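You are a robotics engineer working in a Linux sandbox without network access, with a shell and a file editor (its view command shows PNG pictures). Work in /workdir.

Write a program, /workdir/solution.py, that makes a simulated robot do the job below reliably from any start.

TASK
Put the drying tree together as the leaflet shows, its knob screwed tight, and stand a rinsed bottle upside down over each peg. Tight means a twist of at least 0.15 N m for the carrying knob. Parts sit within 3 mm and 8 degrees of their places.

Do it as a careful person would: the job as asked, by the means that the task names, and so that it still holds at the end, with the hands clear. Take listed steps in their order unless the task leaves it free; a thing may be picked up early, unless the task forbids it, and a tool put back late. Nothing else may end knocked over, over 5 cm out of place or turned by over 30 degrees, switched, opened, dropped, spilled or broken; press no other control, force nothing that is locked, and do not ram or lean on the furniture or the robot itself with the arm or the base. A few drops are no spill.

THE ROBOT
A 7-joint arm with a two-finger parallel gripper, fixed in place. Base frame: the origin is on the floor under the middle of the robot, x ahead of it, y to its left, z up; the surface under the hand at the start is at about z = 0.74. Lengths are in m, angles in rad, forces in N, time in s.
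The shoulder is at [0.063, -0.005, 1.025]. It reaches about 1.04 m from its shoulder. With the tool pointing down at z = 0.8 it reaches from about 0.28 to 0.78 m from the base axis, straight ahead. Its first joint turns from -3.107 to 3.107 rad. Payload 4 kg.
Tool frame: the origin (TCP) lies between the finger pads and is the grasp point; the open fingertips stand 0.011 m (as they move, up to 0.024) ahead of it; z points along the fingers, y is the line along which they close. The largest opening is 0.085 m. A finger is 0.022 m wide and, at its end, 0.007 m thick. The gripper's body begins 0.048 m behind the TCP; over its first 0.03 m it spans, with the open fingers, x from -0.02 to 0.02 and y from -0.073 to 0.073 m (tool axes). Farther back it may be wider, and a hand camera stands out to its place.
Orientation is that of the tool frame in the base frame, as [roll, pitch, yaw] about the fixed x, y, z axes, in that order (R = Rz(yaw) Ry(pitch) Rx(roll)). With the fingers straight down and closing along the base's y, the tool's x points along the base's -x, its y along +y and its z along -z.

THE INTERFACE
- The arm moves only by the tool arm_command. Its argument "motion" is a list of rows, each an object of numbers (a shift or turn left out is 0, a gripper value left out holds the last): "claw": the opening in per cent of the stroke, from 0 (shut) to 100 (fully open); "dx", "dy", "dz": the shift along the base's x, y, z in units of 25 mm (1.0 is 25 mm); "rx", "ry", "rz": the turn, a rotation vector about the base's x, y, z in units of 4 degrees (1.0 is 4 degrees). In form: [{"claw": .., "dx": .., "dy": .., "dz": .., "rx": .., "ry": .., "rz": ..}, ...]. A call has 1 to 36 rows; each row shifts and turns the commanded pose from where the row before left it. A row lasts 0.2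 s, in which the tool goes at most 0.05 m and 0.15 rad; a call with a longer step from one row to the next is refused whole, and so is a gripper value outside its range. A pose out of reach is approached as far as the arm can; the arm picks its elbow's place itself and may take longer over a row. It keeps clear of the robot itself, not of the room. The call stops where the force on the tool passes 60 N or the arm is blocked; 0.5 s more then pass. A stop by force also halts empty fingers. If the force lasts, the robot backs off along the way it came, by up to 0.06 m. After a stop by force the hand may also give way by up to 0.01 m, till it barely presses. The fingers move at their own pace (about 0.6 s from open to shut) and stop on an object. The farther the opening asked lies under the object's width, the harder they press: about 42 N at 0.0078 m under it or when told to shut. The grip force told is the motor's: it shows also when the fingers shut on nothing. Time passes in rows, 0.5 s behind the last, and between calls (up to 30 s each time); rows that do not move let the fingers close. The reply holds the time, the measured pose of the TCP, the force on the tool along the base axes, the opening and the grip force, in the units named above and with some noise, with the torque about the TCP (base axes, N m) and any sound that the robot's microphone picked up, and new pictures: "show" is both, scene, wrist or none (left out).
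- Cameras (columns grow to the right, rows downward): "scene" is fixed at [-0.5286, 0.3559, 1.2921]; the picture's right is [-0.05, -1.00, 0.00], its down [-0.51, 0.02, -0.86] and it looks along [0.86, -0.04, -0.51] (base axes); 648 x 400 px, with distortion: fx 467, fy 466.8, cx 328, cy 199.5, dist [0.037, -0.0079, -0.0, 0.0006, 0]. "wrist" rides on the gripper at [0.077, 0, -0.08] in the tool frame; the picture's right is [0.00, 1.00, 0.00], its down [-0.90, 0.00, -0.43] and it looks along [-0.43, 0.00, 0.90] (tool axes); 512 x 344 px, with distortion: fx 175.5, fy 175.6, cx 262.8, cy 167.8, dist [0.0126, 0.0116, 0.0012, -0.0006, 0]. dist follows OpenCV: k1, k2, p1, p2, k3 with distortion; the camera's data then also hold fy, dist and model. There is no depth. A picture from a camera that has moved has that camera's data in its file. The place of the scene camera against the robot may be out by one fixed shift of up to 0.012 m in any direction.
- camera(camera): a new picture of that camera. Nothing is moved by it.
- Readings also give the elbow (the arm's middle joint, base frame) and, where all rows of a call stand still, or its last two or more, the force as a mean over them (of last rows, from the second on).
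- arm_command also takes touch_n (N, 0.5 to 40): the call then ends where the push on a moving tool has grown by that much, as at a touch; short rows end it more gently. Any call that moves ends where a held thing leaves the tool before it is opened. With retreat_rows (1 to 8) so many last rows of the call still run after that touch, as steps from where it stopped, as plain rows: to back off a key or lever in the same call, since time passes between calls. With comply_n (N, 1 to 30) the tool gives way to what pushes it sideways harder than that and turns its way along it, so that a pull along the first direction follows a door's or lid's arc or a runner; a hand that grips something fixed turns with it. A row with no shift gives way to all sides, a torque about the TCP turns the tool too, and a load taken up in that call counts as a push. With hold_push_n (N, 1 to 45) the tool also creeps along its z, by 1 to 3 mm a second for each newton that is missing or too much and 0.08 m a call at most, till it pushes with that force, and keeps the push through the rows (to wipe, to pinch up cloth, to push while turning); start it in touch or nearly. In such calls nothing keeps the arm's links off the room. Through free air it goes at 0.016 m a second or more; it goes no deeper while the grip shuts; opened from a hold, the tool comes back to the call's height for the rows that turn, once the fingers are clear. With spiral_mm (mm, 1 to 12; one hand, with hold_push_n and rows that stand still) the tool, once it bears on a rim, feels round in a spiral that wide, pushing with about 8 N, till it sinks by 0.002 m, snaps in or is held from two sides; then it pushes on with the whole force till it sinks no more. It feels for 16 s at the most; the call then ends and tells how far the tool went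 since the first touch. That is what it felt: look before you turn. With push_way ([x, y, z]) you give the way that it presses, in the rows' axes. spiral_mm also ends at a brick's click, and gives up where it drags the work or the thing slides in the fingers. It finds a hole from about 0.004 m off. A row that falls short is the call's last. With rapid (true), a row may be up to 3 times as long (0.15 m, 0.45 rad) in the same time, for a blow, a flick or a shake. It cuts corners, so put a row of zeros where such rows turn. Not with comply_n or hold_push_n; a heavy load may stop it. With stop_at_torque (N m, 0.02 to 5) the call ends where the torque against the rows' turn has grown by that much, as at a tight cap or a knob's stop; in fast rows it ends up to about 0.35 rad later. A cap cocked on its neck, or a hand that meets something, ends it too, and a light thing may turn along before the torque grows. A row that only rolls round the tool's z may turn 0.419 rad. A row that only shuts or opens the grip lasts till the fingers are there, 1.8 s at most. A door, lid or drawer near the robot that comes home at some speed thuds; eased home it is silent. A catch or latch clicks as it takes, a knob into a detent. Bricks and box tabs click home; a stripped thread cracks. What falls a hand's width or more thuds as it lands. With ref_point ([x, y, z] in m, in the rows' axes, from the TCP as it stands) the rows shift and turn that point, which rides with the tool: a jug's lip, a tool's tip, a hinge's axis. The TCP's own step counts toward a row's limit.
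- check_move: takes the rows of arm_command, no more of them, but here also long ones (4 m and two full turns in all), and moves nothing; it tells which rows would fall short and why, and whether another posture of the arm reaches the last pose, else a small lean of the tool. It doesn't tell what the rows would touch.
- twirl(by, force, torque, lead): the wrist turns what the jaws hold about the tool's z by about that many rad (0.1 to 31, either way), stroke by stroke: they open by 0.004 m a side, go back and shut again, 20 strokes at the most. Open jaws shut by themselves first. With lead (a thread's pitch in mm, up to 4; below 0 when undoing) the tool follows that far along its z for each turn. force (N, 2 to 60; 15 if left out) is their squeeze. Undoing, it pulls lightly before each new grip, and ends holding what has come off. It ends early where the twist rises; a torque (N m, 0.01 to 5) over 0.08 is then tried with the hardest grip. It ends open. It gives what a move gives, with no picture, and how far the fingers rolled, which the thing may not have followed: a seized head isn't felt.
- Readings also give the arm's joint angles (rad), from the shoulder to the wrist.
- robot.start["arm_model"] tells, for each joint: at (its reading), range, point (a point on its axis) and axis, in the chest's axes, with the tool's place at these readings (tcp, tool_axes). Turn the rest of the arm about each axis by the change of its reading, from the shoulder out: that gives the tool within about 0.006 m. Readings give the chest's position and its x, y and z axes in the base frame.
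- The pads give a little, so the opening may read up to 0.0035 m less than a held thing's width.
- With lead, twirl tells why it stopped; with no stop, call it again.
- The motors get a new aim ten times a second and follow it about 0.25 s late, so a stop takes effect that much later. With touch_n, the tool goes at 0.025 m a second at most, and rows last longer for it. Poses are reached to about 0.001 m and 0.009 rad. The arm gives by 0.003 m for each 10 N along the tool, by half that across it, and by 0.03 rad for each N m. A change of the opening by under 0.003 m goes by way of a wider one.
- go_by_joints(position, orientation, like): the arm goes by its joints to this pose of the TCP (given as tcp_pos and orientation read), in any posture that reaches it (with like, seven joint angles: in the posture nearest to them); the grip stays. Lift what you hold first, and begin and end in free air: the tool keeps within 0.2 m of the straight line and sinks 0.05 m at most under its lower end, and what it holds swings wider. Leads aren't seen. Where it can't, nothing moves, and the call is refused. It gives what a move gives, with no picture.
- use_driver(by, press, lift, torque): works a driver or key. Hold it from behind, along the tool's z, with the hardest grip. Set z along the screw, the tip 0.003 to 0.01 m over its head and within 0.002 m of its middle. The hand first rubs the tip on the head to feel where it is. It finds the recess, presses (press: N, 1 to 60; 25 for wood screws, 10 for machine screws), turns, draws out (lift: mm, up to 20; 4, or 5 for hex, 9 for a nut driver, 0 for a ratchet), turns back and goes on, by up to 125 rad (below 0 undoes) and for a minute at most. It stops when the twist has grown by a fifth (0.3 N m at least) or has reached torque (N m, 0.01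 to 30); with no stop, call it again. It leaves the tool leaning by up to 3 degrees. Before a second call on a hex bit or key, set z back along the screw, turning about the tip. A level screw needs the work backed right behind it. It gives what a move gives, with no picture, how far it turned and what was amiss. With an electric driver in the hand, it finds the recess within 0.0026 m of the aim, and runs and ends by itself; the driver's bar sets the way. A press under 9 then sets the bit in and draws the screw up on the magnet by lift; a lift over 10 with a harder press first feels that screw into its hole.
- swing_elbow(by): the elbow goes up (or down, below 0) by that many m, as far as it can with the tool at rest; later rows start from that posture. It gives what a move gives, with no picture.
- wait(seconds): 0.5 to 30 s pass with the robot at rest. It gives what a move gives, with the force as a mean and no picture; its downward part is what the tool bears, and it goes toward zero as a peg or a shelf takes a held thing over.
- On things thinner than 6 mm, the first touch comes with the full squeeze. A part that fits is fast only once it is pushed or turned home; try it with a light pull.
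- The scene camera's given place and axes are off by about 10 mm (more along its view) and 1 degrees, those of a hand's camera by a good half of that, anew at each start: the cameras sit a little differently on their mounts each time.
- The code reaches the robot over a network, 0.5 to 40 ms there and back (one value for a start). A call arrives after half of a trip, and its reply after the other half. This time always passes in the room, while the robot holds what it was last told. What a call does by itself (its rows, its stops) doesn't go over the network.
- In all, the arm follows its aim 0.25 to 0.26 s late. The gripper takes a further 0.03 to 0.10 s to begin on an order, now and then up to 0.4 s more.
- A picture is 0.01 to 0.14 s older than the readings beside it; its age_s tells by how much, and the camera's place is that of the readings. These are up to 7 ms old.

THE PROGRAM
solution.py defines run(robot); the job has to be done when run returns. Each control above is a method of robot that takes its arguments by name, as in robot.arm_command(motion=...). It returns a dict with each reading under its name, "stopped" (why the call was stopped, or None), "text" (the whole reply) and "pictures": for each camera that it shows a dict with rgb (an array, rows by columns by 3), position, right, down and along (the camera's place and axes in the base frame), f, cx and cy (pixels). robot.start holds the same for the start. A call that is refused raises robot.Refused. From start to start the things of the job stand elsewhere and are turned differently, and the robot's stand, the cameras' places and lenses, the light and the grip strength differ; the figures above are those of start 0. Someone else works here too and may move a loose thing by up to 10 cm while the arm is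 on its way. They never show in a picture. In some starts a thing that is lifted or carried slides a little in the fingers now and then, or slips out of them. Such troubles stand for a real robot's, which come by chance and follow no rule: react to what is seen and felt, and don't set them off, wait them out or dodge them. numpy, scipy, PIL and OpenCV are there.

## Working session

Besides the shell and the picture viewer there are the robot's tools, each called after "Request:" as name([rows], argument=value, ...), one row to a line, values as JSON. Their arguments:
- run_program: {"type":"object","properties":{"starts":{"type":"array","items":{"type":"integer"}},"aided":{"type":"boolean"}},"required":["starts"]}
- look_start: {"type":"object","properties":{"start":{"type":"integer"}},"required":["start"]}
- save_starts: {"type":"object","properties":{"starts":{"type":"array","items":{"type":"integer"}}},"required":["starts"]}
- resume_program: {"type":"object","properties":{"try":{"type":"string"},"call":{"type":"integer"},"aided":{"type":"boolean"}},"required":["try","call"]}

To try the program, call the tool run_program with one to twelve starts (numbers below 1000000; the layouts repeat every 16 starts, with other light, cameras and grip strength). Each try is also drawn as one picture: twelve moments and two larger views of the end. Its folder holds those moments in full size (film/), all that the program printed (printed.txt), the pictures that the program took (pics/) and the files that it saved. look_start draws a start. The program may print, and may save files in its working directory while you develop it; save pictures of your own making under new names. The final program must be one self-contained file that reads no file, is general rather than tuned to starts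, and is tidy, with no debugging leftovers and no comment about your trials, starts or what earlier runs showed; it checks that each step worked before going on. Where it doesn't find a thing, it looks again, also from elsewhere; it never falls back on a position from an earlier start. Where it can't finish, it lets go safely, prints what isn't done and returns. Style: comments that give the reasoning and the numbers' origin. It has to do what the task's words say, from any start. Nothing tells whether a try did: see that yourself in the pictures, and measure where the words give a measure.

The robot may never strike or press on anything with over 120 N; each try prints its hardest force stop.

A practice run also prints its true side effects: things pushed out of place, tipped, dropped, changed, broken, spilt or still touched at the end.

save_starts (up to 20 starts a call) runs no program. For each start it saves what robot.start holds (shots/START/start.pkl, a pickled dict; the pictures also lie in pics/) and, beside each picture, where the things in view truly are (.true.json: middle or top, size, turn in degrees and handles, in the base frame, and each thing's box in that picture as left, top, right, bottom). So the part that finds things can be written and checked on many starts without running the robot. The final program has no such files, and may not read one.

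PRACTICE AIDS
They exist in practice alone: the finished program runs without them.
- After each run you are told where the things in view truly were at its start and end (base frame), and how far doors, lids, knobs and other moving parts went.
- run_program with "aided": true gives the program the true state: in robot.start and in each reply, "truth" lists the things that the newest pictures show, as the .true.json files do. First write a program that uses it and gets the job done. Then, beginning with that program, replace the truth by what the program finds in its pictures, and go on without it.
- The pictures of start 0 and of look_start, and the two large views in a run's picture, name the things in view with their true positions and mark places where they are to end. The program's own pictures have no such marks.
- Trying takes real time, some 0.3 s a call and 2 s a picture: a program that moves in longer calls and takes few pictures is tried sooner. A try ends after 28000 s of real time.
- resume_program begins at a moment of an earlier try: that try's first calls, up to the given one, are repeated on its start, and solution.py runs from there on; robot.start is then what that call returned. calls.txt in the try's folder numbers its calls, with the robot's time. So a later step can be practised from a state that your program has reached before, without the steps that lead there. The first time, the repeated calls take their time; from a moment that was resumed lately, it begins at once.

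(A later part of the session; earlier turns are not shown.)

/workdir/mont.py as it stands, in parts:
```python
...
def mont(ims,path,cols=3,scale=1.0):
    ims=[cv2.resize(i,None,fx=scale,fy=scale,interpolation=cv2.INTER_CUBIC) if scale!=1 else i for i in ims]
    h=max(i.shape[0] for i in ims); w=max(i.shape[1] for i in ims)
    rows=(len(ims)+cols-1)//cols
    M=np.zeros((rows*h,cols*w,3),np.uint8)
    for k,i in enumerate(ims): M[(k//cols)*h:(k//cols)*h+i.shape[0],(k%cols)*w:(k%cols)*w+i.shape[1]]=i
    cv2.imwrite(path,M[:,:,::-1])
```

View /workdir/v/m1.png

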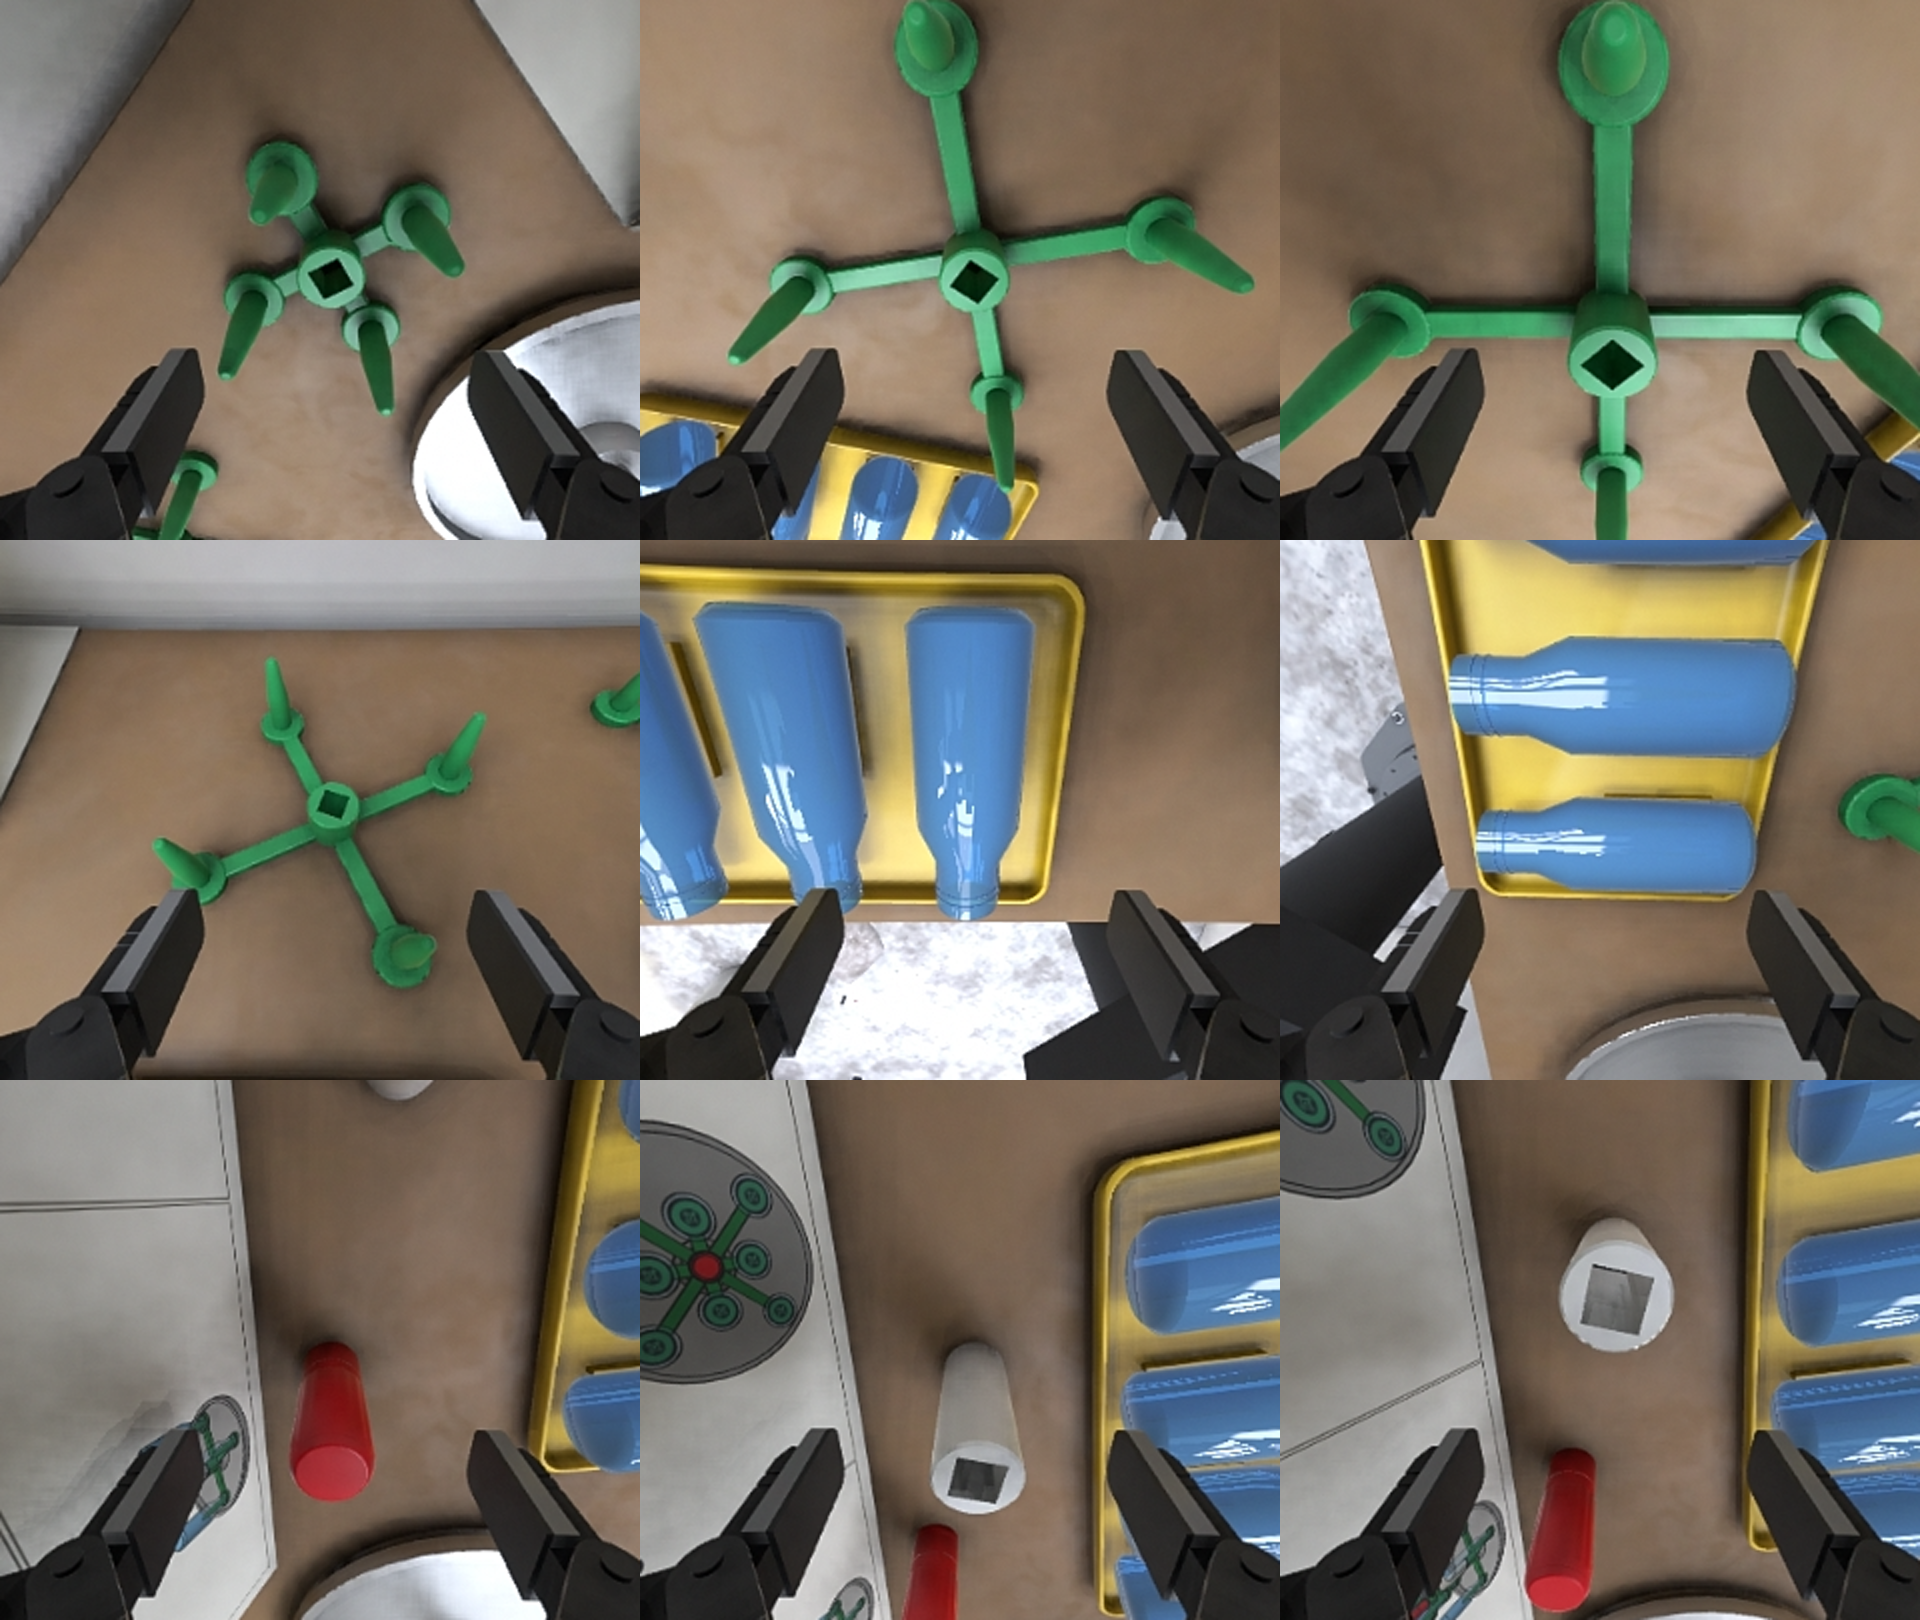

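View /workdir/v/m2.png

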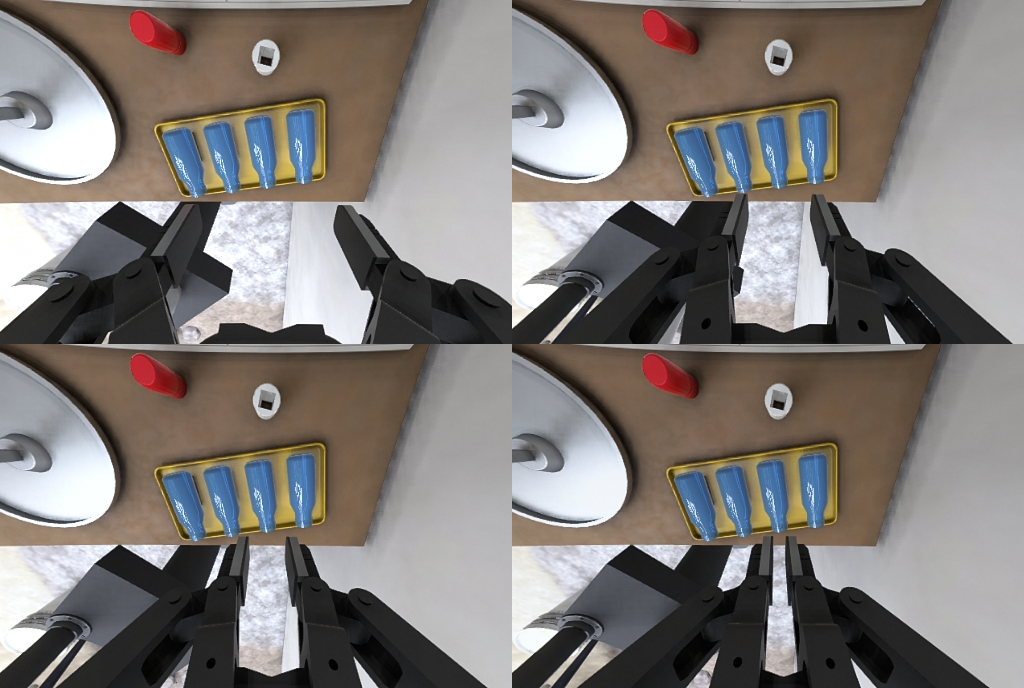

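```bash
cd /workdir; cat > ident.py <<'EOF'
"""dev only: identify part dimensions together with the hand-eye offset"""
import numpy as np, cv2, pickle
from scipy.spatial.transform import Rotation as Ro
from scipy.ndimage import map_coordinates, gaussian_filter1d
np.set_printoptions(precision=4,suppress=True,linewidth=160)
def rot(v): return Ro.from_rotvec(v).as_matrix()
def lathe(profile,at=(0,0),n=32):
    a=np.arange(n)*2*np.pi/n
    return np.concatenate([np.c_[at[0]+r*np.cos(a),at[1]+r*np.sin(a),np.full(n,z)] for r,z in profile])
def box(x0,x1,y0,y1,z0,z1): return np.array([[x,y,z] for x in(x0,x1) for y in(y0,y1) for z in(z0,z1)])
def square(h,z,yaw=0): return np.array([[h,h,z],[-h,h,z],[-h,-h,z],[h,-h,z]])@rot([0,0,yaw]).T
def proj(pic,c,X):
    R0=np.array([pic['right'],pic['down'],pic['along']]).T
    R=R0@rot(c[3:6]); p=pic['position']+R0@c[:3]
    Y=(X-p)@R; z=np.maximum(Y[:,2],1e-3); x=Y[:,0]/z; y=Y[:,1]/z
    k1,k2,p1,p2,k3=pic['dist']; r2=np.minimum(x*x+y*y,5); k=1+r2*(k1+r2*k2)
    return np.c_[pic['f']*(x*k+2*p1*x*y+p2*(r2+2*x*x))+pic['cx'],pic['fy']*(y*k+p1*(r2+2*y*y)+2*p2*x*y)+pic['cy']]
def star(P,R,hy):
    S=[lathe([(P['hubr'],0),(P['hubr'],P['hubh']-.0005)])]
    for k in range(4):
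        T=rot([0,0,k*np.pi/2]).T
        S+=[box(0,R,-P['armw'],P['armw'],0,P['armh'])@T,lathe([(P['padr'],P['padz0']),(P['padr'],P['padh'])],(R,0))@T,
            lathe([(P['peg0'],P['padh']),(P['peg1'],.03),(P['peg2'],.045),(P['peg3'],.058),(P['peg4'],P['pegh'])],(R,0))@T]
    return [(s,(-1,1,0),1) for s in S],[(square(P['hole'],P['hubh'],hy),(0,-1,0),1)]
def models(P,name):
    if name=='L': S,C=star(P,P['RL'],np.pi/4)
    if name=='S': S,C=star(P,P['RS'],0)
    if name=='V': S,C=[(lathe([(P['vr'],0),(P['vr'],P['vh']-.0005)]),(0,0,1),1)],[(square(P['vhole'],P['vh']),(0,-1,0),1)]
    if name=='K': S,C=[(lathe([(P['kr0'],0),(P['kr'],.016),(P['kr'],.063),(P['kr2'],P['kh'])]),(1,-1,0),1)],[]
    if name=='D':
        S=[(lathe([(P['dr0'],0),(P['dr'],P['dh'])],n=64),(-.5,0,1),1),(box(-P['post'],P['post'],-P['post'],P['post'],P['colh'],P['posth']),(0,1,0),0),
           (lathe([(P['studr'],P['posth']),(P['studr'],P['studh'])]),(0,1,0),0),(lathe([(P['colr'],P['floor']),(P['colr'],P['colh'])]),(0,1,0),0)]
        C=[(square(P['post'],P['posth']),(0,1,0),0)]
    if name[0]=='B':
        T=rot([0,np.pi/2,0]).T
        S=[(lathe(p)@T,(-1,0,1),1) for p in([(P['br0'],-.055),(P['br'],-.051),(P['br'],P['bs0']),(P['bn'],P['bs1'])],[(P['bn'],P['bs1']),(P['bn'],P['bl'])])];C=[]
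    Rm=rot([0,0,P[name+'yaw']]); t=np.array([P[name+'x'],P[name+'y'],P['table']+(P['bz'] if name[0]=='B' else 0)])
    return [(v@Rm.T+t,ch,pol) for v,ch,pol in S],[(v@Rm.T+t,ch,pol) for v,ch,pol in C]
CK=['c0','c1','c2','c3','c4','c5']
def cam(P): return np.array([P[k] for k in CK])
def samples(P,pic,name,L):
    S,C=models(P,name); c=cam(P); out=[]; hulls=[]
    for v,_,_ in S:
        uv=proj(pic,c,v); idx=cv2.convexHull(uv.astype(np.float32),returnPoints=False)[:,0]; hulls.append((idx,uv))
    for j,(v,ch,pol) in enumerate(S+C):
        if j<len(S): idx,uv=hulls[j]
        else: idx=np.arange(len(v)); uv=proj(pic,c,v)
        i0=idx;i1=np.roll(idx,-1); ln=np.linalg.norm(uv[i1]-uv[i0],axis=1); cum=np.r_[0,np.cumsum(ln)]
        s=np.arange(1,min(cum[-1],3000),2.); e=np.searchsorted(cum,s)-1; t=(s-cum[e])/ln[e]
        a,b=i0[e],i1[e]; X=v[a]*(1-t)[:,None]+v[b]*t[:,None]; q=proj(pic,c,X)
        d=proj(pic,c,X+1e-3*(v[b]-v[a]))-q; d/=np.linalg.norm(d,axis=1)[:,None]+1e-12; n=np.c_[d[:,1],-d[:,0]]
        n*=np.sign(np.sum(n*(q-uv[idx].mean(0)),1))[:,None]
        ok=(q[:,0]>8)&(q[:,0]<504)&(q[:,1]>8)&(q[:,1]<336)
        if j>=len(S): ok&=(t*ln[e]>2)&((1-t)*ln[e]>2)
        elif name!='D':
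            for k,(ix,w) in enumerate(hulls):
                if k!=j:
                    h=w[ix].astype(np.float32); ok&=np.array([cv2.pointPolygonTest(h,(float(x),float(y)),True)<-1.5 for x,y in q])
        qi=np.clip(q.round().astype(int),0,[511,343]); ok&=~GM[qi[:,1],qi[:,0]]
        if not ok.any(): continue
        a,b,t,q,n=a[ok],b[ok],t[ok],q[ok],n[ok]
        img=pic['rgb'].astype(np.float32)@np.array(ch,np.float32)
        o=np.arange(-L-2,L+2.01,.25); pts=q[:,None]+o[None,:,None]*n[:,None]
        pr=map_coordinates(img,[pts[...,1],pts[...,0]],order=1,mode='nearest')
        g=-gaussian_filter1d(pr,2.5,axis=1,order=1)*4
        if not pol: g=np.abs(g)
        w=g*np.exp(-.5*(o/L)**2); w[:,:8]=0; w[:,-8:]=0
        w[:,1:-1]*=(g[:,1:-1]>=g[:,2:])&(g[:,1:-1]>=g[:,:-2])
        k=np.clip(w.argmax(1),1,len(o)-2); r=np.arange(len(k)); g0,g1,g2=g[r,k-1],g[r,k],g[r,k+1]
        off=o[k]+.25*np.clip(.5*(g0-g2)/(g0-2*g1+g2-1e-9),-1,1); good=w[r,k]>6
        out.append((j,a[good],b[good],t[good],n[good],(q+off[:,None]*n)[good],pol if j<len(S) else 0))
    return out
def resid(P,obs):
    R=[];c=cam(P);cache={}
    for pic,name,ss in obs:
        if name not in cache: S,C=models(P,name); cache[name]=S+C
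        A=cache[name]
        if not ss: continue
        X=np.concatenate([A[j][0][a]*(1-t)[:,None]+A[j][0][b]*t[:,None] for j,a,b,t,n,q,pol in ss])
        R.append(np.sum((proj(pic,c,X)-np.concatenate([s[5] for s in ss]))*np.concatenate([s[4] for s in ss]),1)+P['bias']*np.concatenate([np.full(len(s[1]),s[6]) for s in ss]))
    return np.concatenate(R)
def fit(P,views,free,Ls):
    for L in Ls:
        obs=[(pic,name,samples(P,pic,name,L)) for pic,name in views]
        r=resid(P,obs); J=np.array([(resid({**P,k:P[k]+1e-5},obs)-r)/1e-5 for k in free]).T
        dx=np.zeros(len(free))
        for it in range(6):
            e=r+J@dx; w=1/(1+(e/(L/5))**2); H=J.T@(J*w[:,None])+np.diag([1 if k=='bias' else 1e4 if ('yaw' in k or k in CK[3:]) else 1e6 for k in free])
            dx=-np.linalg.solve(H,J.T@(w*r))
        for k,d in zip(free,dx): P[k]+=d
    print('n',len(r),'mad',np.median(np.abs(r+J@dx)))
    print(' '.join(f"{k}={P[k]*(57.3 if ('yaw' in k or k in CK[3:]) else 1 if k=='bias' else 1000):.2f}" for k in free))
    return obs
def draw(P,pic,names,k=3):
    im=cv2.resize(pic['rgb'],None,fx=k,fy=k,interpolation=cv2.INTER_CUBIC).copy()
    for name in names:
        S,C=models(P,name)
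        for j,(v,_,_) in enumerate(S+C):
            uv=((proj(pic,cam(P),v)+.5)*k-.5)
            h=cv2.convexHull((uv*16).astype(np.int32)); cv2.polylines(im,[h],True,(255,0,255),1,cv2.LINE_AA,4)
    return im
o=pickle.load(open('runs/003_start0/looks.pkl','rb')); o2=pickle.load(open('runs/002_start0/looks.pkl','rb'))
pics=[x['pictures']['wrist'] for x in o]; pics2=[x['pictures']['wrist'] for x in o2]
GM=cv2.dilate((np.percentile([p['rgb'].max(2) for p in pics[:23]],80,axis=0)<100).astype(np.uint8),np.ones((9,9)))>0
if __name__=='__main__':
    for x in o[:26:4]:
        w=x['pictures']['wrist'];R=Ro.from_euler('xyz',x['orientation']).as_matrix(); print(R.T@(w['position']-x['tcp_pos']),R.T@w['along'],R.T@w['right'])
    r=np.radians
    P=dict(hubr=.014,hubh=.022,armw=.005,armh=.006,padr=.015,padz0=0,padh=.006,peg0=.009,peg1=.007,peg2=.005,peg3=.003,peg4=.001,pegh=.062,hole=.0075,RL=.088,RS=.045,
      vr=.014,vh=.07,vhole=.0075,kr0=.012,kr=.013,kr2=.01,kh=.069,dr0=.11,dr=.115,dh=.016,post=.007,colh=.03,posth=.142,studr=.004,studh=.161,colr=.02,floor=.005,
      br0=.017,br=.02,bs0=.02,bs1=.035,bn=.014,bl=.055,bz=.0235,table=.74,bias=0,Lx=.203,Ly=.646,Lyaw=r(-20),Sx=.437,Sy=.526,Syaw=r(-61),Vx=.593,Vy=.169,Vyaw=r(123),Kx=.527,Ky=.267,Kyaw=0,
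      Dx=.311,Dy=.361,Dyaw=r(-45),B1x=.094,B1y=.472,B1yaw=r(-136),B2x=.052,B2y=.515,B2yaw=r(-136),**{k:0 for k in CK})
    V=[(pics[i],'S') for i in range(5,10)]+[(pics[i],'L') for i in range(10,17)]
    fit(P,V,CK[:3],[12,10,8,6])
    po='Lx Ly Lyaw Sx Sy Syaw table'.split()
    fit(P,V,CK+po,[6,5,4,3])
    V+=[(pics[i],n) for i in(0,1,2,3,4) for n in 'LS']+[(pics2[i],n) for i in(0,1,2,3) for n in 'LS']
    sh='hubr hubh armw armh padr padh padz0 peg0 peg1 peg2 peg3 peg4 pegh hole RL RS bias'.split()
    fit(P,V,CK+po+sh,[4,3,3,2,2,2])
    pickle.dump(P,open('P.pkl','wb'))
    V=[(pics[i],'D') for i in(0,1,2,3,4)]+[(pics2[i],'D') for i in(1,2,3)]
    fit(P,V,'Dx Dy dr dh'.split(),[6,4,3]); fit(P,V,'Dx Dy Dyaw dr0 dr dh post colh posth studr studh colr floor'.split(),[6,4,3,2,2,2])
    V=[(pics[i],n) for i in(19,20,21,22) for n in 'VK']+[(pics2[i],n) for i in(2,3,12,14,17,18) for n in 'VK']
    fit(P,V,'Vx Vy Vyaw vr vh vhole Kx Ky kr0 kr kr2 kh'.split(),[5,4,3,2,2])
    V=[(pics[i],n) for i in(17,18) for n in('B1','B2')]+[(pics2[i],n) for i in(9,10) for n in('B1','B2')]
    fit(P,V,'B1x B1y B1yaw B2x B2y B2yaw br0 br bs0 bs1 bn bl bz'.split(),[6,5,4,3,2,2])
    pickle.dump(P,open('P.pkl','wb'))
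    from mont import mont
    mont([draw(P,pics[15],'L')[60:760,400:1300],draw(P,pics2[3],'DK')[150:850,300:1200],draw(P,pics[18],['B1','B2'])[100:800,400:1300],draw(P,pics[1],'D')[200:900,350:1250]],'v/m1.png',2)
EOF
time python3 ident.py
```

```text
[ 0.0768 -0.0006 -0.0797] [-0.4298  0.0008  0.9029] [0.0022 1.     0.0003]
[ 0.0772  0.0001 -0.0795] [-0.431   0.0002  0.9023] [0.0006 1.     0.0001]
[ 0.0767  0.0001 -0.0799] [-0.4293 -0.0014  0.9032] [0.0011 1.     0.0022]
[ 0.0769  0.0003 -0.0797] [-0.4308 -0.0007  0.9024] [-0.      1.      0.0008]
[ 0.0766  0.0003 -0.0798] [-0.4308 -0.0004  0.9025] [0.     1.     0.0005]
[ 0.0773  0.0004 -0.0797] [-0.4297  0.0002  0.903 ] [0.0008 1.     0.0001]
[ 0.0765  0.0006 -0.0802] [-0.4302  0.0005  0.9027] [ 0.0001  1.     -0.0005]
n 5202 mad 0.6376526867068943
c0=-3.29 c1=-0.52 c2=2.55
n 5122 mad 0.4416341278687128
c0=-3.11 c1=-1.52 c2=1.47 c3=-0.63 c4=-0.09 c5=-0.73 Lx=202.88 Ly=645.89 Lyaw=-19.43 Sx=437.09 Sy=525.32 Syaw=-60.51 table=741.48
n 7747 mad 0.17316631344363842
c0=-1.95 c1=0.17 c2=3.42 c3=-0.14 c4=-0.47 c5=-0.10 Lx=202.93 Ly=645.85 Lyaw=-20.14 Sx=437.12 Sy=525.26 Syaw=-61.21 table=741.96 hubr=15.16 hubh=22.72 armw=5.92 armh=4.25 padr=15.55 padh=5.04 padz0=1.87 peg0=7.76 peg1=6.89 peg2=5.15 peg3=3.37 peg4=2.20 pegh=59.73 hole=7.38 RL=86.04 RS=44.07 bias=-0.21
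n 3395 mad 0.2024792909327617
Dx=311.01 Dy=360.17 dr=114.90 dh=15.82
n 3316 mad 0.17094500190501602
Dx=310.99 Dy=360.17 Dyaw=-45.41 dr0=110.00 dr=114.89 dh=15.84 post=6.75 colh=25.44 posth=143.65 studr=3.65 studh=164.79 colr=19.11 floor=11.37
n 1532 mad 0.18106673561538122
Vx=593.08 Vy=169.08 Vyaw=122.82 vr=14.11 vh=67.64 vhole=7.46 Kx=526.21 Ky=266.80 kr0=13.20 kr=13.20 kr2=11.00 kh=66.96
n 1163 mad 0.12387788437657064
B1x=94.04 B1y=471.49 B1yaw=-135.98 B2x=52.08 B2y=514.65 B2yaw=-135.81 br0=16.32 br=20.04 bs0=16.72 bs1=32.54 bn=13.56 bl=54.86 bz=21.04
real	0m24.856s
user	0m25.168s
sys	0m0.348s
```

View /workdir/v/m1.png

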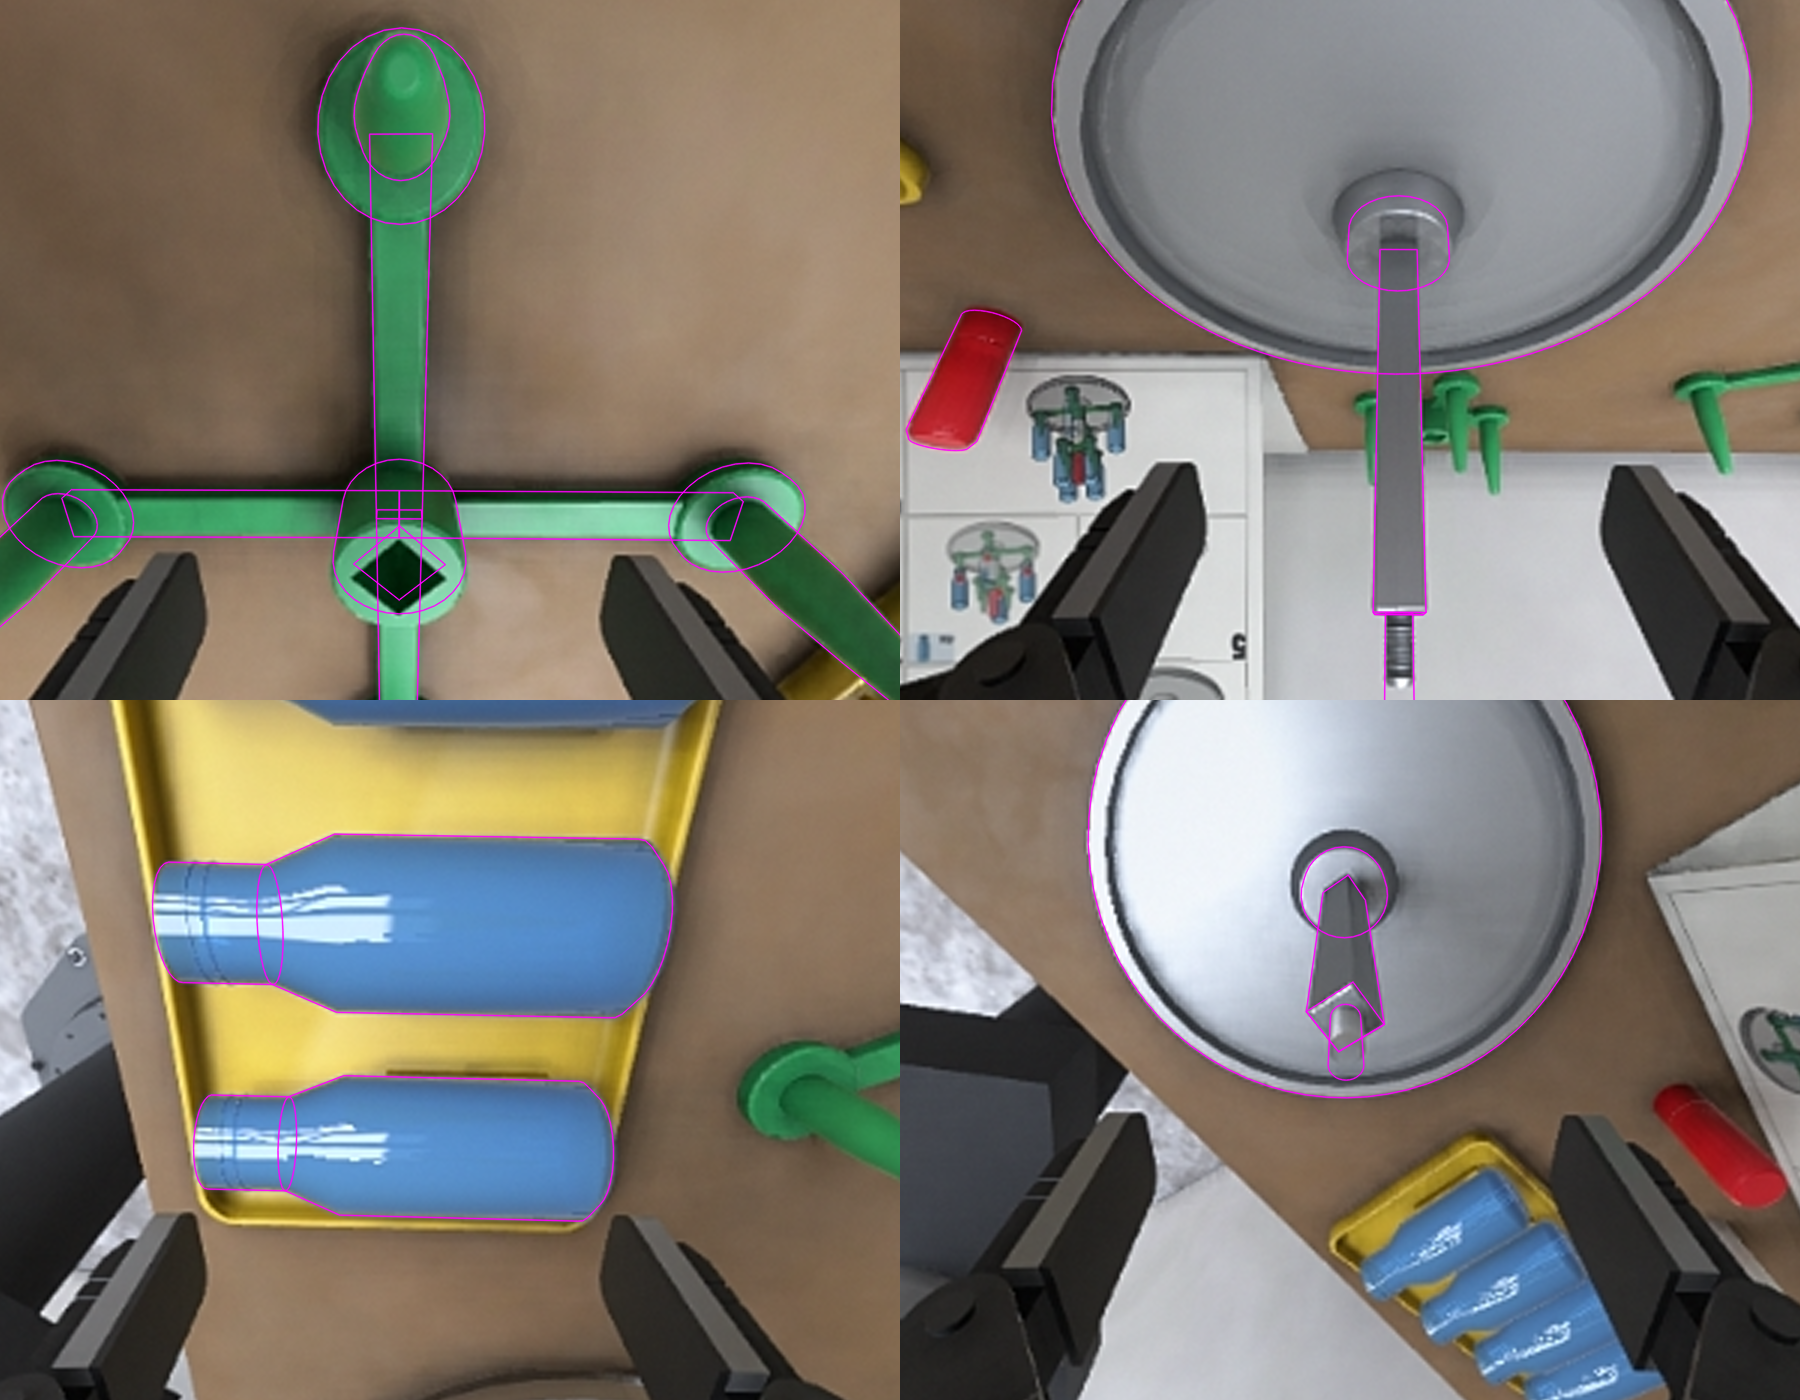

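```bash
cd /workdir; python3 - <<'EOF'
import re
s=open('ident.py').read()
s=s.replace("def star(P,R,hy):\n","def star(P,R,hy):\n    P=dict(P,hubh=P['hubhL'] if hy else P['hubh'])\n")
s=s.replace("lathe([(P['colr'],P['floor']),(P['colr'],P['colh'])])","lathe([(P['colr0'],P['floor']),(P['colr'],P['colh'])])")
s=s.replace("C=[(square(P['post'],P['posth']),(0,1,0),0)]","C=[(square(P['post'],P['posth']),(0,1,0),0),(lathe([(P['colr'],P['colh'])]),(0,1,0),0),(lathe([(P['dri'],P['dh'])],n=64),(0,1,0),0)]")
s=s.replace("if j>=len(S): ok&=","if j>=len(S): ok&=(len(v)>4)|")
s=s.replace("P=dict(hubr=.014,hubh=.022,","P=dict(colr0=.022,dri=.107,hubhL=.03,hubr=.015,hubh=.024,").replace("armw=.005","armw=.006").replace("RL=.088,RS=.045","RL=.086,RS=.044").replace("colh=.03","colh=.022").replace("colr=.02,","colr=.018,")
s=s.replace("Syaw table'","Syaw'").replace("sh='hubr ","sh='hubhL hubr ").replace("colr floor'","colr colr0 dri floor'").replace("posth=.142","posth=.145").replace("padr=.015,","padr=.0155,")
s=s.replace("mont([draw(P,pics[15],'L')[60:760,400:1300],draw(P,pics2[3],'DK')[150:850,300:1200],draw(P,pics[18],['B1','B2'])[100:800,400:1300],draw(P,pics[1],'D')[200:900,350:1250]],'v/m1.png',2)",
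"mont([draw(P,pics[15],'L')[400:760,400:1000],draw(P,pics2[3],'DK',4)[380:740,750:1350],draw(P,pics2[3],'DK',4)[850:1210,750:1350],draw(P,pics[16],'L',4)[380:740,750:1350],draw(P,pics[6],'S',4)[380:740,750:1350],draw(P,pics[20],'V',4)[650:1010,750:1350]],'v/m1.png',3)")
open('ident.py','w').write(s)
EOF
python3 ident.py | tail -10
```

```text
n 7955 mad 0.16813052361993508
c0=-1.97 c1=-0.09 c2=4.17 c3=-0.11 c4=-0.46 c5=-0.10 Lx=202.99 Ly=645.86 Lyaw=-20.14 Sx=437.13 Sy=525.27 Syaw=-61.20 hubhL=29.01 hubr=15.08 hubh=23.90 armw=5.89 armh=5.71 padr=15.60 padh=6.33 padz0=2.45 peg0=7.60 peg1=7.14 peg2=5.13 peg3=3.73 peg4=2.66 pegh=60.59 hole=7.38 RL=85.98 RS=44.05 bias=-0.31
n 5706 mad 0.27147923329760193
Dx=311.00 Dy=360.09 dr=114.65 dh=17.99
n 5766 mad 0.1643430252864616
Dx=311.07 Dy=360.20 Dyaw=-45.22 dr0=110.00 dr=114.87 dh=17.31 post=6.74 colh=20.04 posth=144.88 studr=3.69 studh=164.75 colr=19.83 colr0=26.02 dri=107.60 floor=6.73
n 1542 mad 0.1774557472323947
Vx=593.10 Vy=169.11 Vyaw=122.76 vr=14.14 vh=68.90 vhole=7.45 Kx=526.19 Ky=266.90 kr0=13.17 kr=13.33 kr2=11.30 kh=67.90
n 1168 mad 0.1287923437273884
B1x=94.03 B1y=471.52 B1yaw=-135.99 B2x=52.11 B2y=514.63 B2yaw=-135.82 br0=16.28 br=20.09 bs0=16.66 bs1=32.62 bn=13.61 bl=54.72 bz=22.35
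```

View /workdir/v/m1.png

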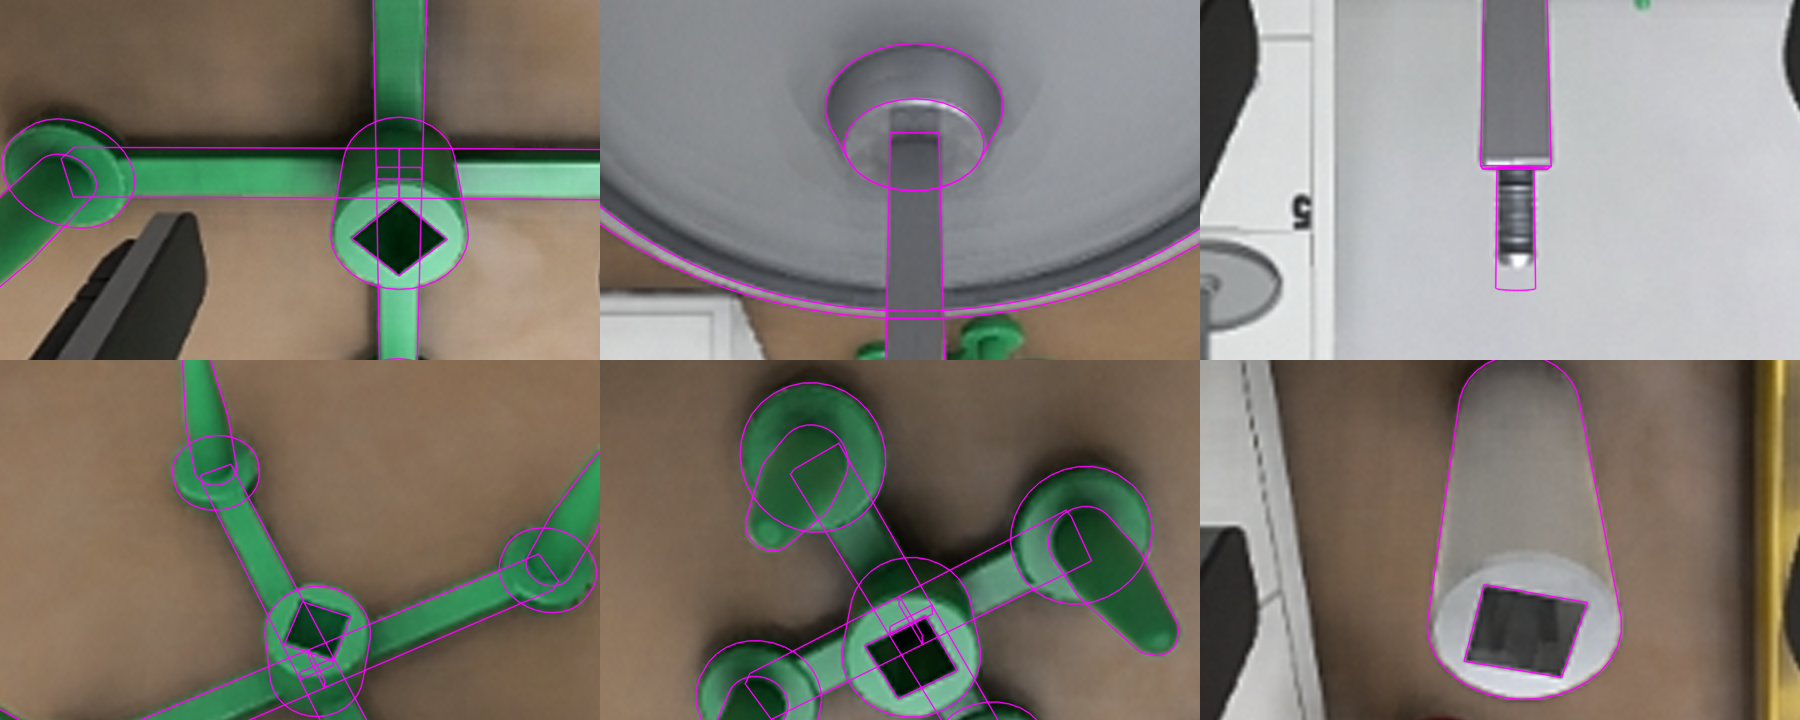

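```bash
cd /workdir; cat > xlib.py <<'EOF'
import numpy as np, pickle
from scipy.spatial.transform import Rotation as Ro
np.set_printoptions(precision=3,suppress=True,linewidth=160)
Z=np.array([0,0,1.])
u=lambda az:np.array([np.cos(az),np.sin(az),0])
rad=np.radians
def Rt(az,tilt=0,roll=0):
    return Ro.from_euler('z',az).as_matrix()@Ro.from_euler('x',roll).as_matrix()@Ro.from_euler('y',-tilt).as_matrix()@np.diag([1.,-1,-1])
class A:
    def __init__(s,robot):
        s.r=robot; s.take(robot.start); s.claw=100; s.out=[]; s.cp=s.p.copy(); s.cR=s.R.copy(); s.log=[]
    def take(s,r):
        s.last=r; s.p=np.array(r['tcp_pos']); s.R=Ro.from_euler('xyz',r['orientation']).as_matrix()
    def rows(s,p,R,step=.04):
        d=np.array(p)-s.cp; rv=Ro.from_matrix(R@s.cR.T).as_rotvec()
        n=int(max(1,np.ceil(np.linalg.norm(d)/step),np.ceil(np.linalg.norm(rv)/0.13)))
        return [dict(claw=s.claw,dx=d[0]/n/.025,dy=d[1]/n/.025,dz=d[2]/n/.025,rx=np.degrees(rv[0])/n/4,ry=np.degrees(rv[1])/n/4,rz=np.degrees(rv[2])/n/4)]*n
    def rep(s,p,R,tag=''):
        r=s.last
        print(tag,r['clock'],np.round(1000*(s.p-p),1),np.round(1000*Ro.from_matrix(s.R@R.T).as_rotvec()),r['stopped'],r['wrist_force'],r['wrist_torque'],r['gripper_width'],r['grasp_force'],[k+':'+str(r[k]) for k in r if k not in KEYS])
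    def go(s,p,R=None,show=None,step=.04,still=0,tag='',**kw):
        if R is None: R=s.cR
        q0=s.last['joint angles']; rows=s.rows(p,R,step)+[dict(claw=s.claw)]*still
        a=dict(motion=rows,**kw)
        if show:a['show']=show
        s.take(s.r.arm_command(**a)); s.log.append((q0,rows,s.last['joint angles']))
        s.rep(p,R,tag); s.cp=np.array(p); s.cR=R
        if s.last['stopped']: s.cp=s.p.copy(); s.cR=s.R.copy()
        return s.last
    def look(s,name,p=None,R=None,show='wrist',**k):
        r=s.go(s.cp if p is None else p,R,show=show,tag=name,**k); r['name']=name; s.out.append(r); return r
    def save(s): pickle.dump((s.out,s.log),open('looks.pkl','wb'))
KEYS=['stopped','text','clock','tcp_pos','orientation','wrist_force','wrist_torque','gripper_width','grasp_force','joint angles','elbow','chest position','chest axes','pictures','truth',"joints allow a turn about the tool's z of"]
EOF
cat xlib.py > solution.py; cat >> solution.py <<'EOF'
def run(robot):
    a=A(robot)
    D=np.array([.311,.3602,.74]); L=np.array([.203,.6459,.74]); yl=rad(-20.14)
    a.go(D+Z*.3,Rt(rad(150)))
    out=yl-rad(90)
    peg=L+u(out)*.086
    az=out+rad(180)+rad(35); R=Rt(az,rad(12))
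    def tcp(peg,R): return peg+Z*.024-R[:,2]*.009
    a.claw=45
    a.go(tcp(peg,R)+Z*.08,R)
    for i in range(3):
        a.take(robot.wait(seconds=.5)); a.rep(a.cp,a.cR,'wait')
    T=a.cp.copy()
    for i in range(3):
        a.go(a.cp+T-a.p,Ro.from_matrix(R@a.R.T).as_matrix()@a.cR); a.rep(T,R,'  corr')
    a.look('pre')
    a.go(a.cp-Z*.08,touch_n=4)
    a.rep(tcp(peg,R),R,'  at')
    a.look('open')
    a.claw=0
    a.look('shut',still=2)
    a.go(a.cp+Z*.03); a.take(robot.wait(seconds=2)); a.rep(a.cp,a.cR,'wait')
    a.look('lifted')
    a.go(a.cp+Z*.16)
    out2=rad(-45.2-45-90)+0
    out2=rad(-90.2)
    R2=Rt(out2+rad(215),rad(12)); T=tcp(D+u(out2)*.086,R2)+Z*.168
    a.go(T+Z*.02,R2); a.go(T,R2)
    for i in range(2):
        a.go(a.cp+T-a.p,Ro.from_matrix(R2@a.R.T).as_matrix()@a.cR); a.rep(T,R2,'  corr')
    a.look('hover',show='both')
    for k in range(7):
        r=a.go(a.cp-Z*.022,touch_n=3,still=3,tag='down')
        a.rep(T,R2,'  rel')
        if r['stopped']: break
    a.look('in',show='both')
    a.save()
EOF
```

```text
(no output)
```

Request:
run_program(starts=[0], aided=true)

```text
start 0: the program ran to its end; ended at 41 s after 29 calls; force stops 0; side effects: dt low is still touched; picture: runs/004_start0/film.png
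truly, at the start (base frame, m): drip dish middle [0.311, 0.361, 0.821], turned -45.0 degrees; large peg star middle [0.203, 0.646, 0.771], turned -65.0 degrees; spacer sleeve middle [0.593, 0.169, 0.775], turned 123.0 degrees; small peg star middle [0.437, 0.526, 0.771], turned -61.0 degrees; rinsed bottle middle [-0.031, 0.601, 0.764], turned -46.0 degrees; rinsed bottle middle [0.011, 0.558, 0.764], turned -46.0 degrees; rinsed bottle middle [0.052, 0.515, 0.764], turned -46.0 degrees; rinsed bottle middle [0.094, 0.472, 0.764], turned -46.0 degrees; rinsed bottle middle [0.408, 0.157, 0.764], turned -36.0 degrees; rinsed bottle middle [0.457, 0.122, 0.764], turned -36.0 degrees; rinsed bottle middle [0.505, 0.086, 0.764], turned -36.0 degrees; rinsed bottle middle [0.553, 0.05, 0.764], turned -36.0 degrees; carrying knob middle [0.527, 0.267, 0.774], turned -148.0 degrees; drying tree leaflet middle [0.669, 0.308, 0.873], turned -45.0 degrees; bottle tray middle [0.481, 0.104, 0.747], turned -36.0 degrees
truly, at the end (base frame, m): drip dish middle [0.311, 0.361, 0.821], turned -45.0 degrees; large peg star middle [0.311, 0.36, 0.795], turned -46.0 degrees; spacer sleeve middle [0.593, 0.169, 0.775], turned 123.0 degrees; small peg star middle [0.437, 0.526, 0.771], turned -61.0 degrees; rinsed bottle middle [-0.031, 0.601, 0.764], turned -46.0 degrees; rinsed bottle middle [0.011, 0.558, 0.764], turned -46.0 degrees; rinsed bottle middle [0.052, 0.515, 0.764], turned -46.0 degrees; rinsed bottle middle [0.094, 0.472, 0.764], turned -46.0 degrees; rinsed bottle middle [0.408, 0.157, 0.764], turned -36.0 degrees; rinsed bottle middle [0.457, 0.122, 0.764], turned -36.0 degrees; rinsed bottle middle [0.505, 0.086, 0.764], turned -36.0 degrees; rinsed bottle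 middle [0.553, 0.05, 0.764], turned -36.0 degrees; carrying knob middle [0.527, 0.267, 0.774], turned -148.0 degrees; bottle tray middle [0.481, 0.104, 0.747], turned -36.0 degrees; drying tree leaflet middle [0.669, 0.308, 0.873], turned -45.0 degrees; bottle tray middle [0.031, 0.537, 0.747], turned -46.0 degrees
6  1.2] [-3.  1. -3.] None [0.7, -0.5, -0.6] [-0.04, -0.02, -0.03] 0.014 41.5 ['mean force:[0.01, -0.08, -0.46]']
  rel 29.1 [ -0.2  -0.9 -22.7] [-1.  1.  1.] None [0.7, -0.5, -0.6] [-0.04, -0.02, -0.03] 0.014 41.5 ['mean force:[0.01, -0.08, -0.46]']
down 31.1 [-0.  -0.4  0.2] [-3.  1. -3.] None [0.3, 0.1, -0.7] [-0.02, -0.01, -0.03] 0.014 42.1 ['mean force:[0.52, -0.39, -0.64]']
  rel 31.1 [ -0.4  -0.7 -45.7] [-1.  1.  1.] None [0.3, 0.1, -0.7] [-0.02, -0.01, -0.03] 0.014 42.1 ['mean force:[0.52, -0.39, -0.64]']
down 33.1 [-0.1  0.  -0.6] [-3.  1. -9.] None [1.4, -0.8, -0.2] [-0.01, 0.0, -0.16] 0.014 41.8 ['mean force:[2.03, -1.3, -0.44]']
  rel 33.1 [ -0.5  -0.3 -68.5] [-1.  1. -5.] None [1.4, -0.8, -0.2] [-0.01, 0.0, -0.16] 0.014 41.8 ['mean force:[2.03, -1.3, -0.44]']
down 35.2 [0.3 0.  0.2] [-3.  1. -3.] None [0.6, -0.7, -0.7] [-0.04, -0.02, -0.03] 0.014 41.7 ['mean force:[0.81, -0.63, -0.38]']
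  rel 35.2 [ -0.1  -0.3 -89.7] [-1.  1.  1.] None [0.6, -0.7, -0.7] [-0.04, -0.02, -0.03] 0.014 41.7 ['mean force:[0.81, -0.63, -0.38]']
down 37.2 [0.3 0.  0.8] [-3.  1. -3.] None [0.5, 0.0, -0.4] [-0.04, 0.01, -0.01] 0.014 42.0 ['mean force:[0.45, -0.11, -0.46]']
  rel 37.2 [  -0.1   -0.3 -111.1] [-1.  1.  1.] None [0.5, 0.0, -0.4] [-0.04, 0.01, -0.01] 0.014 42.0 ['mean force:[0.45, -0.11, -0.46]']
down 39.2 [ 1.2 -0.4  0.7] [-3.  1. -3.] None [-0.1, 0.7, -0.4] [-0.07, -0.01, -0.01] 0.014 41.6 ['mean force:[-0.12, 0.2, -0.72]']
  rel 39.2 [   0.8   -0.7 -133.2] [-1.  1.  1.] None [-0.1, 0.7, -0.4] [-0.07, -0.01, -0.01] 0.014 41.6 ['mean force:[-0.12, 0.2, -0.72]']
down 40.6 [ 0.7 -0.2 11.7] [-3.  1. -3.] stopped in row 1: the force on the tool changed by as much as was asked; the commanded pose now lies on the row's line, as far along as the tool got [-0.1, 0.1, -0.3] [-0.04, 0.01, -0.04] 0.014 41.7 ["stopped in row 1:the force on the tool changed by as much as was asked; the commanded pose now lies on the row's line, as far along as the tool got"]
  rel 40.6 [   0.3   -0.5 -144.2] [-1.  1.  1.] stopped in row 1: the force on the tool changed by as much as was asked; the commanded pose now lies on the row's line, as far along as the tool got [-0.1, 0.1, -0.3] [-0.04, 0.01, -0.04] 0.014 41.7 ["stopped in row 1:the force on the tool changed by as much as was asked; the commanded pose now lies on the row's line, as far along as the tool got"]
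in 41.4 [0.  0.1 0. ] [0. 0. 0.] None [0.7, 0.2, -0.5] [-0.01, -0.02, 0.0] 0.014 42.2 ['mean force:[-0.19, 0.01, -0.95]']
```

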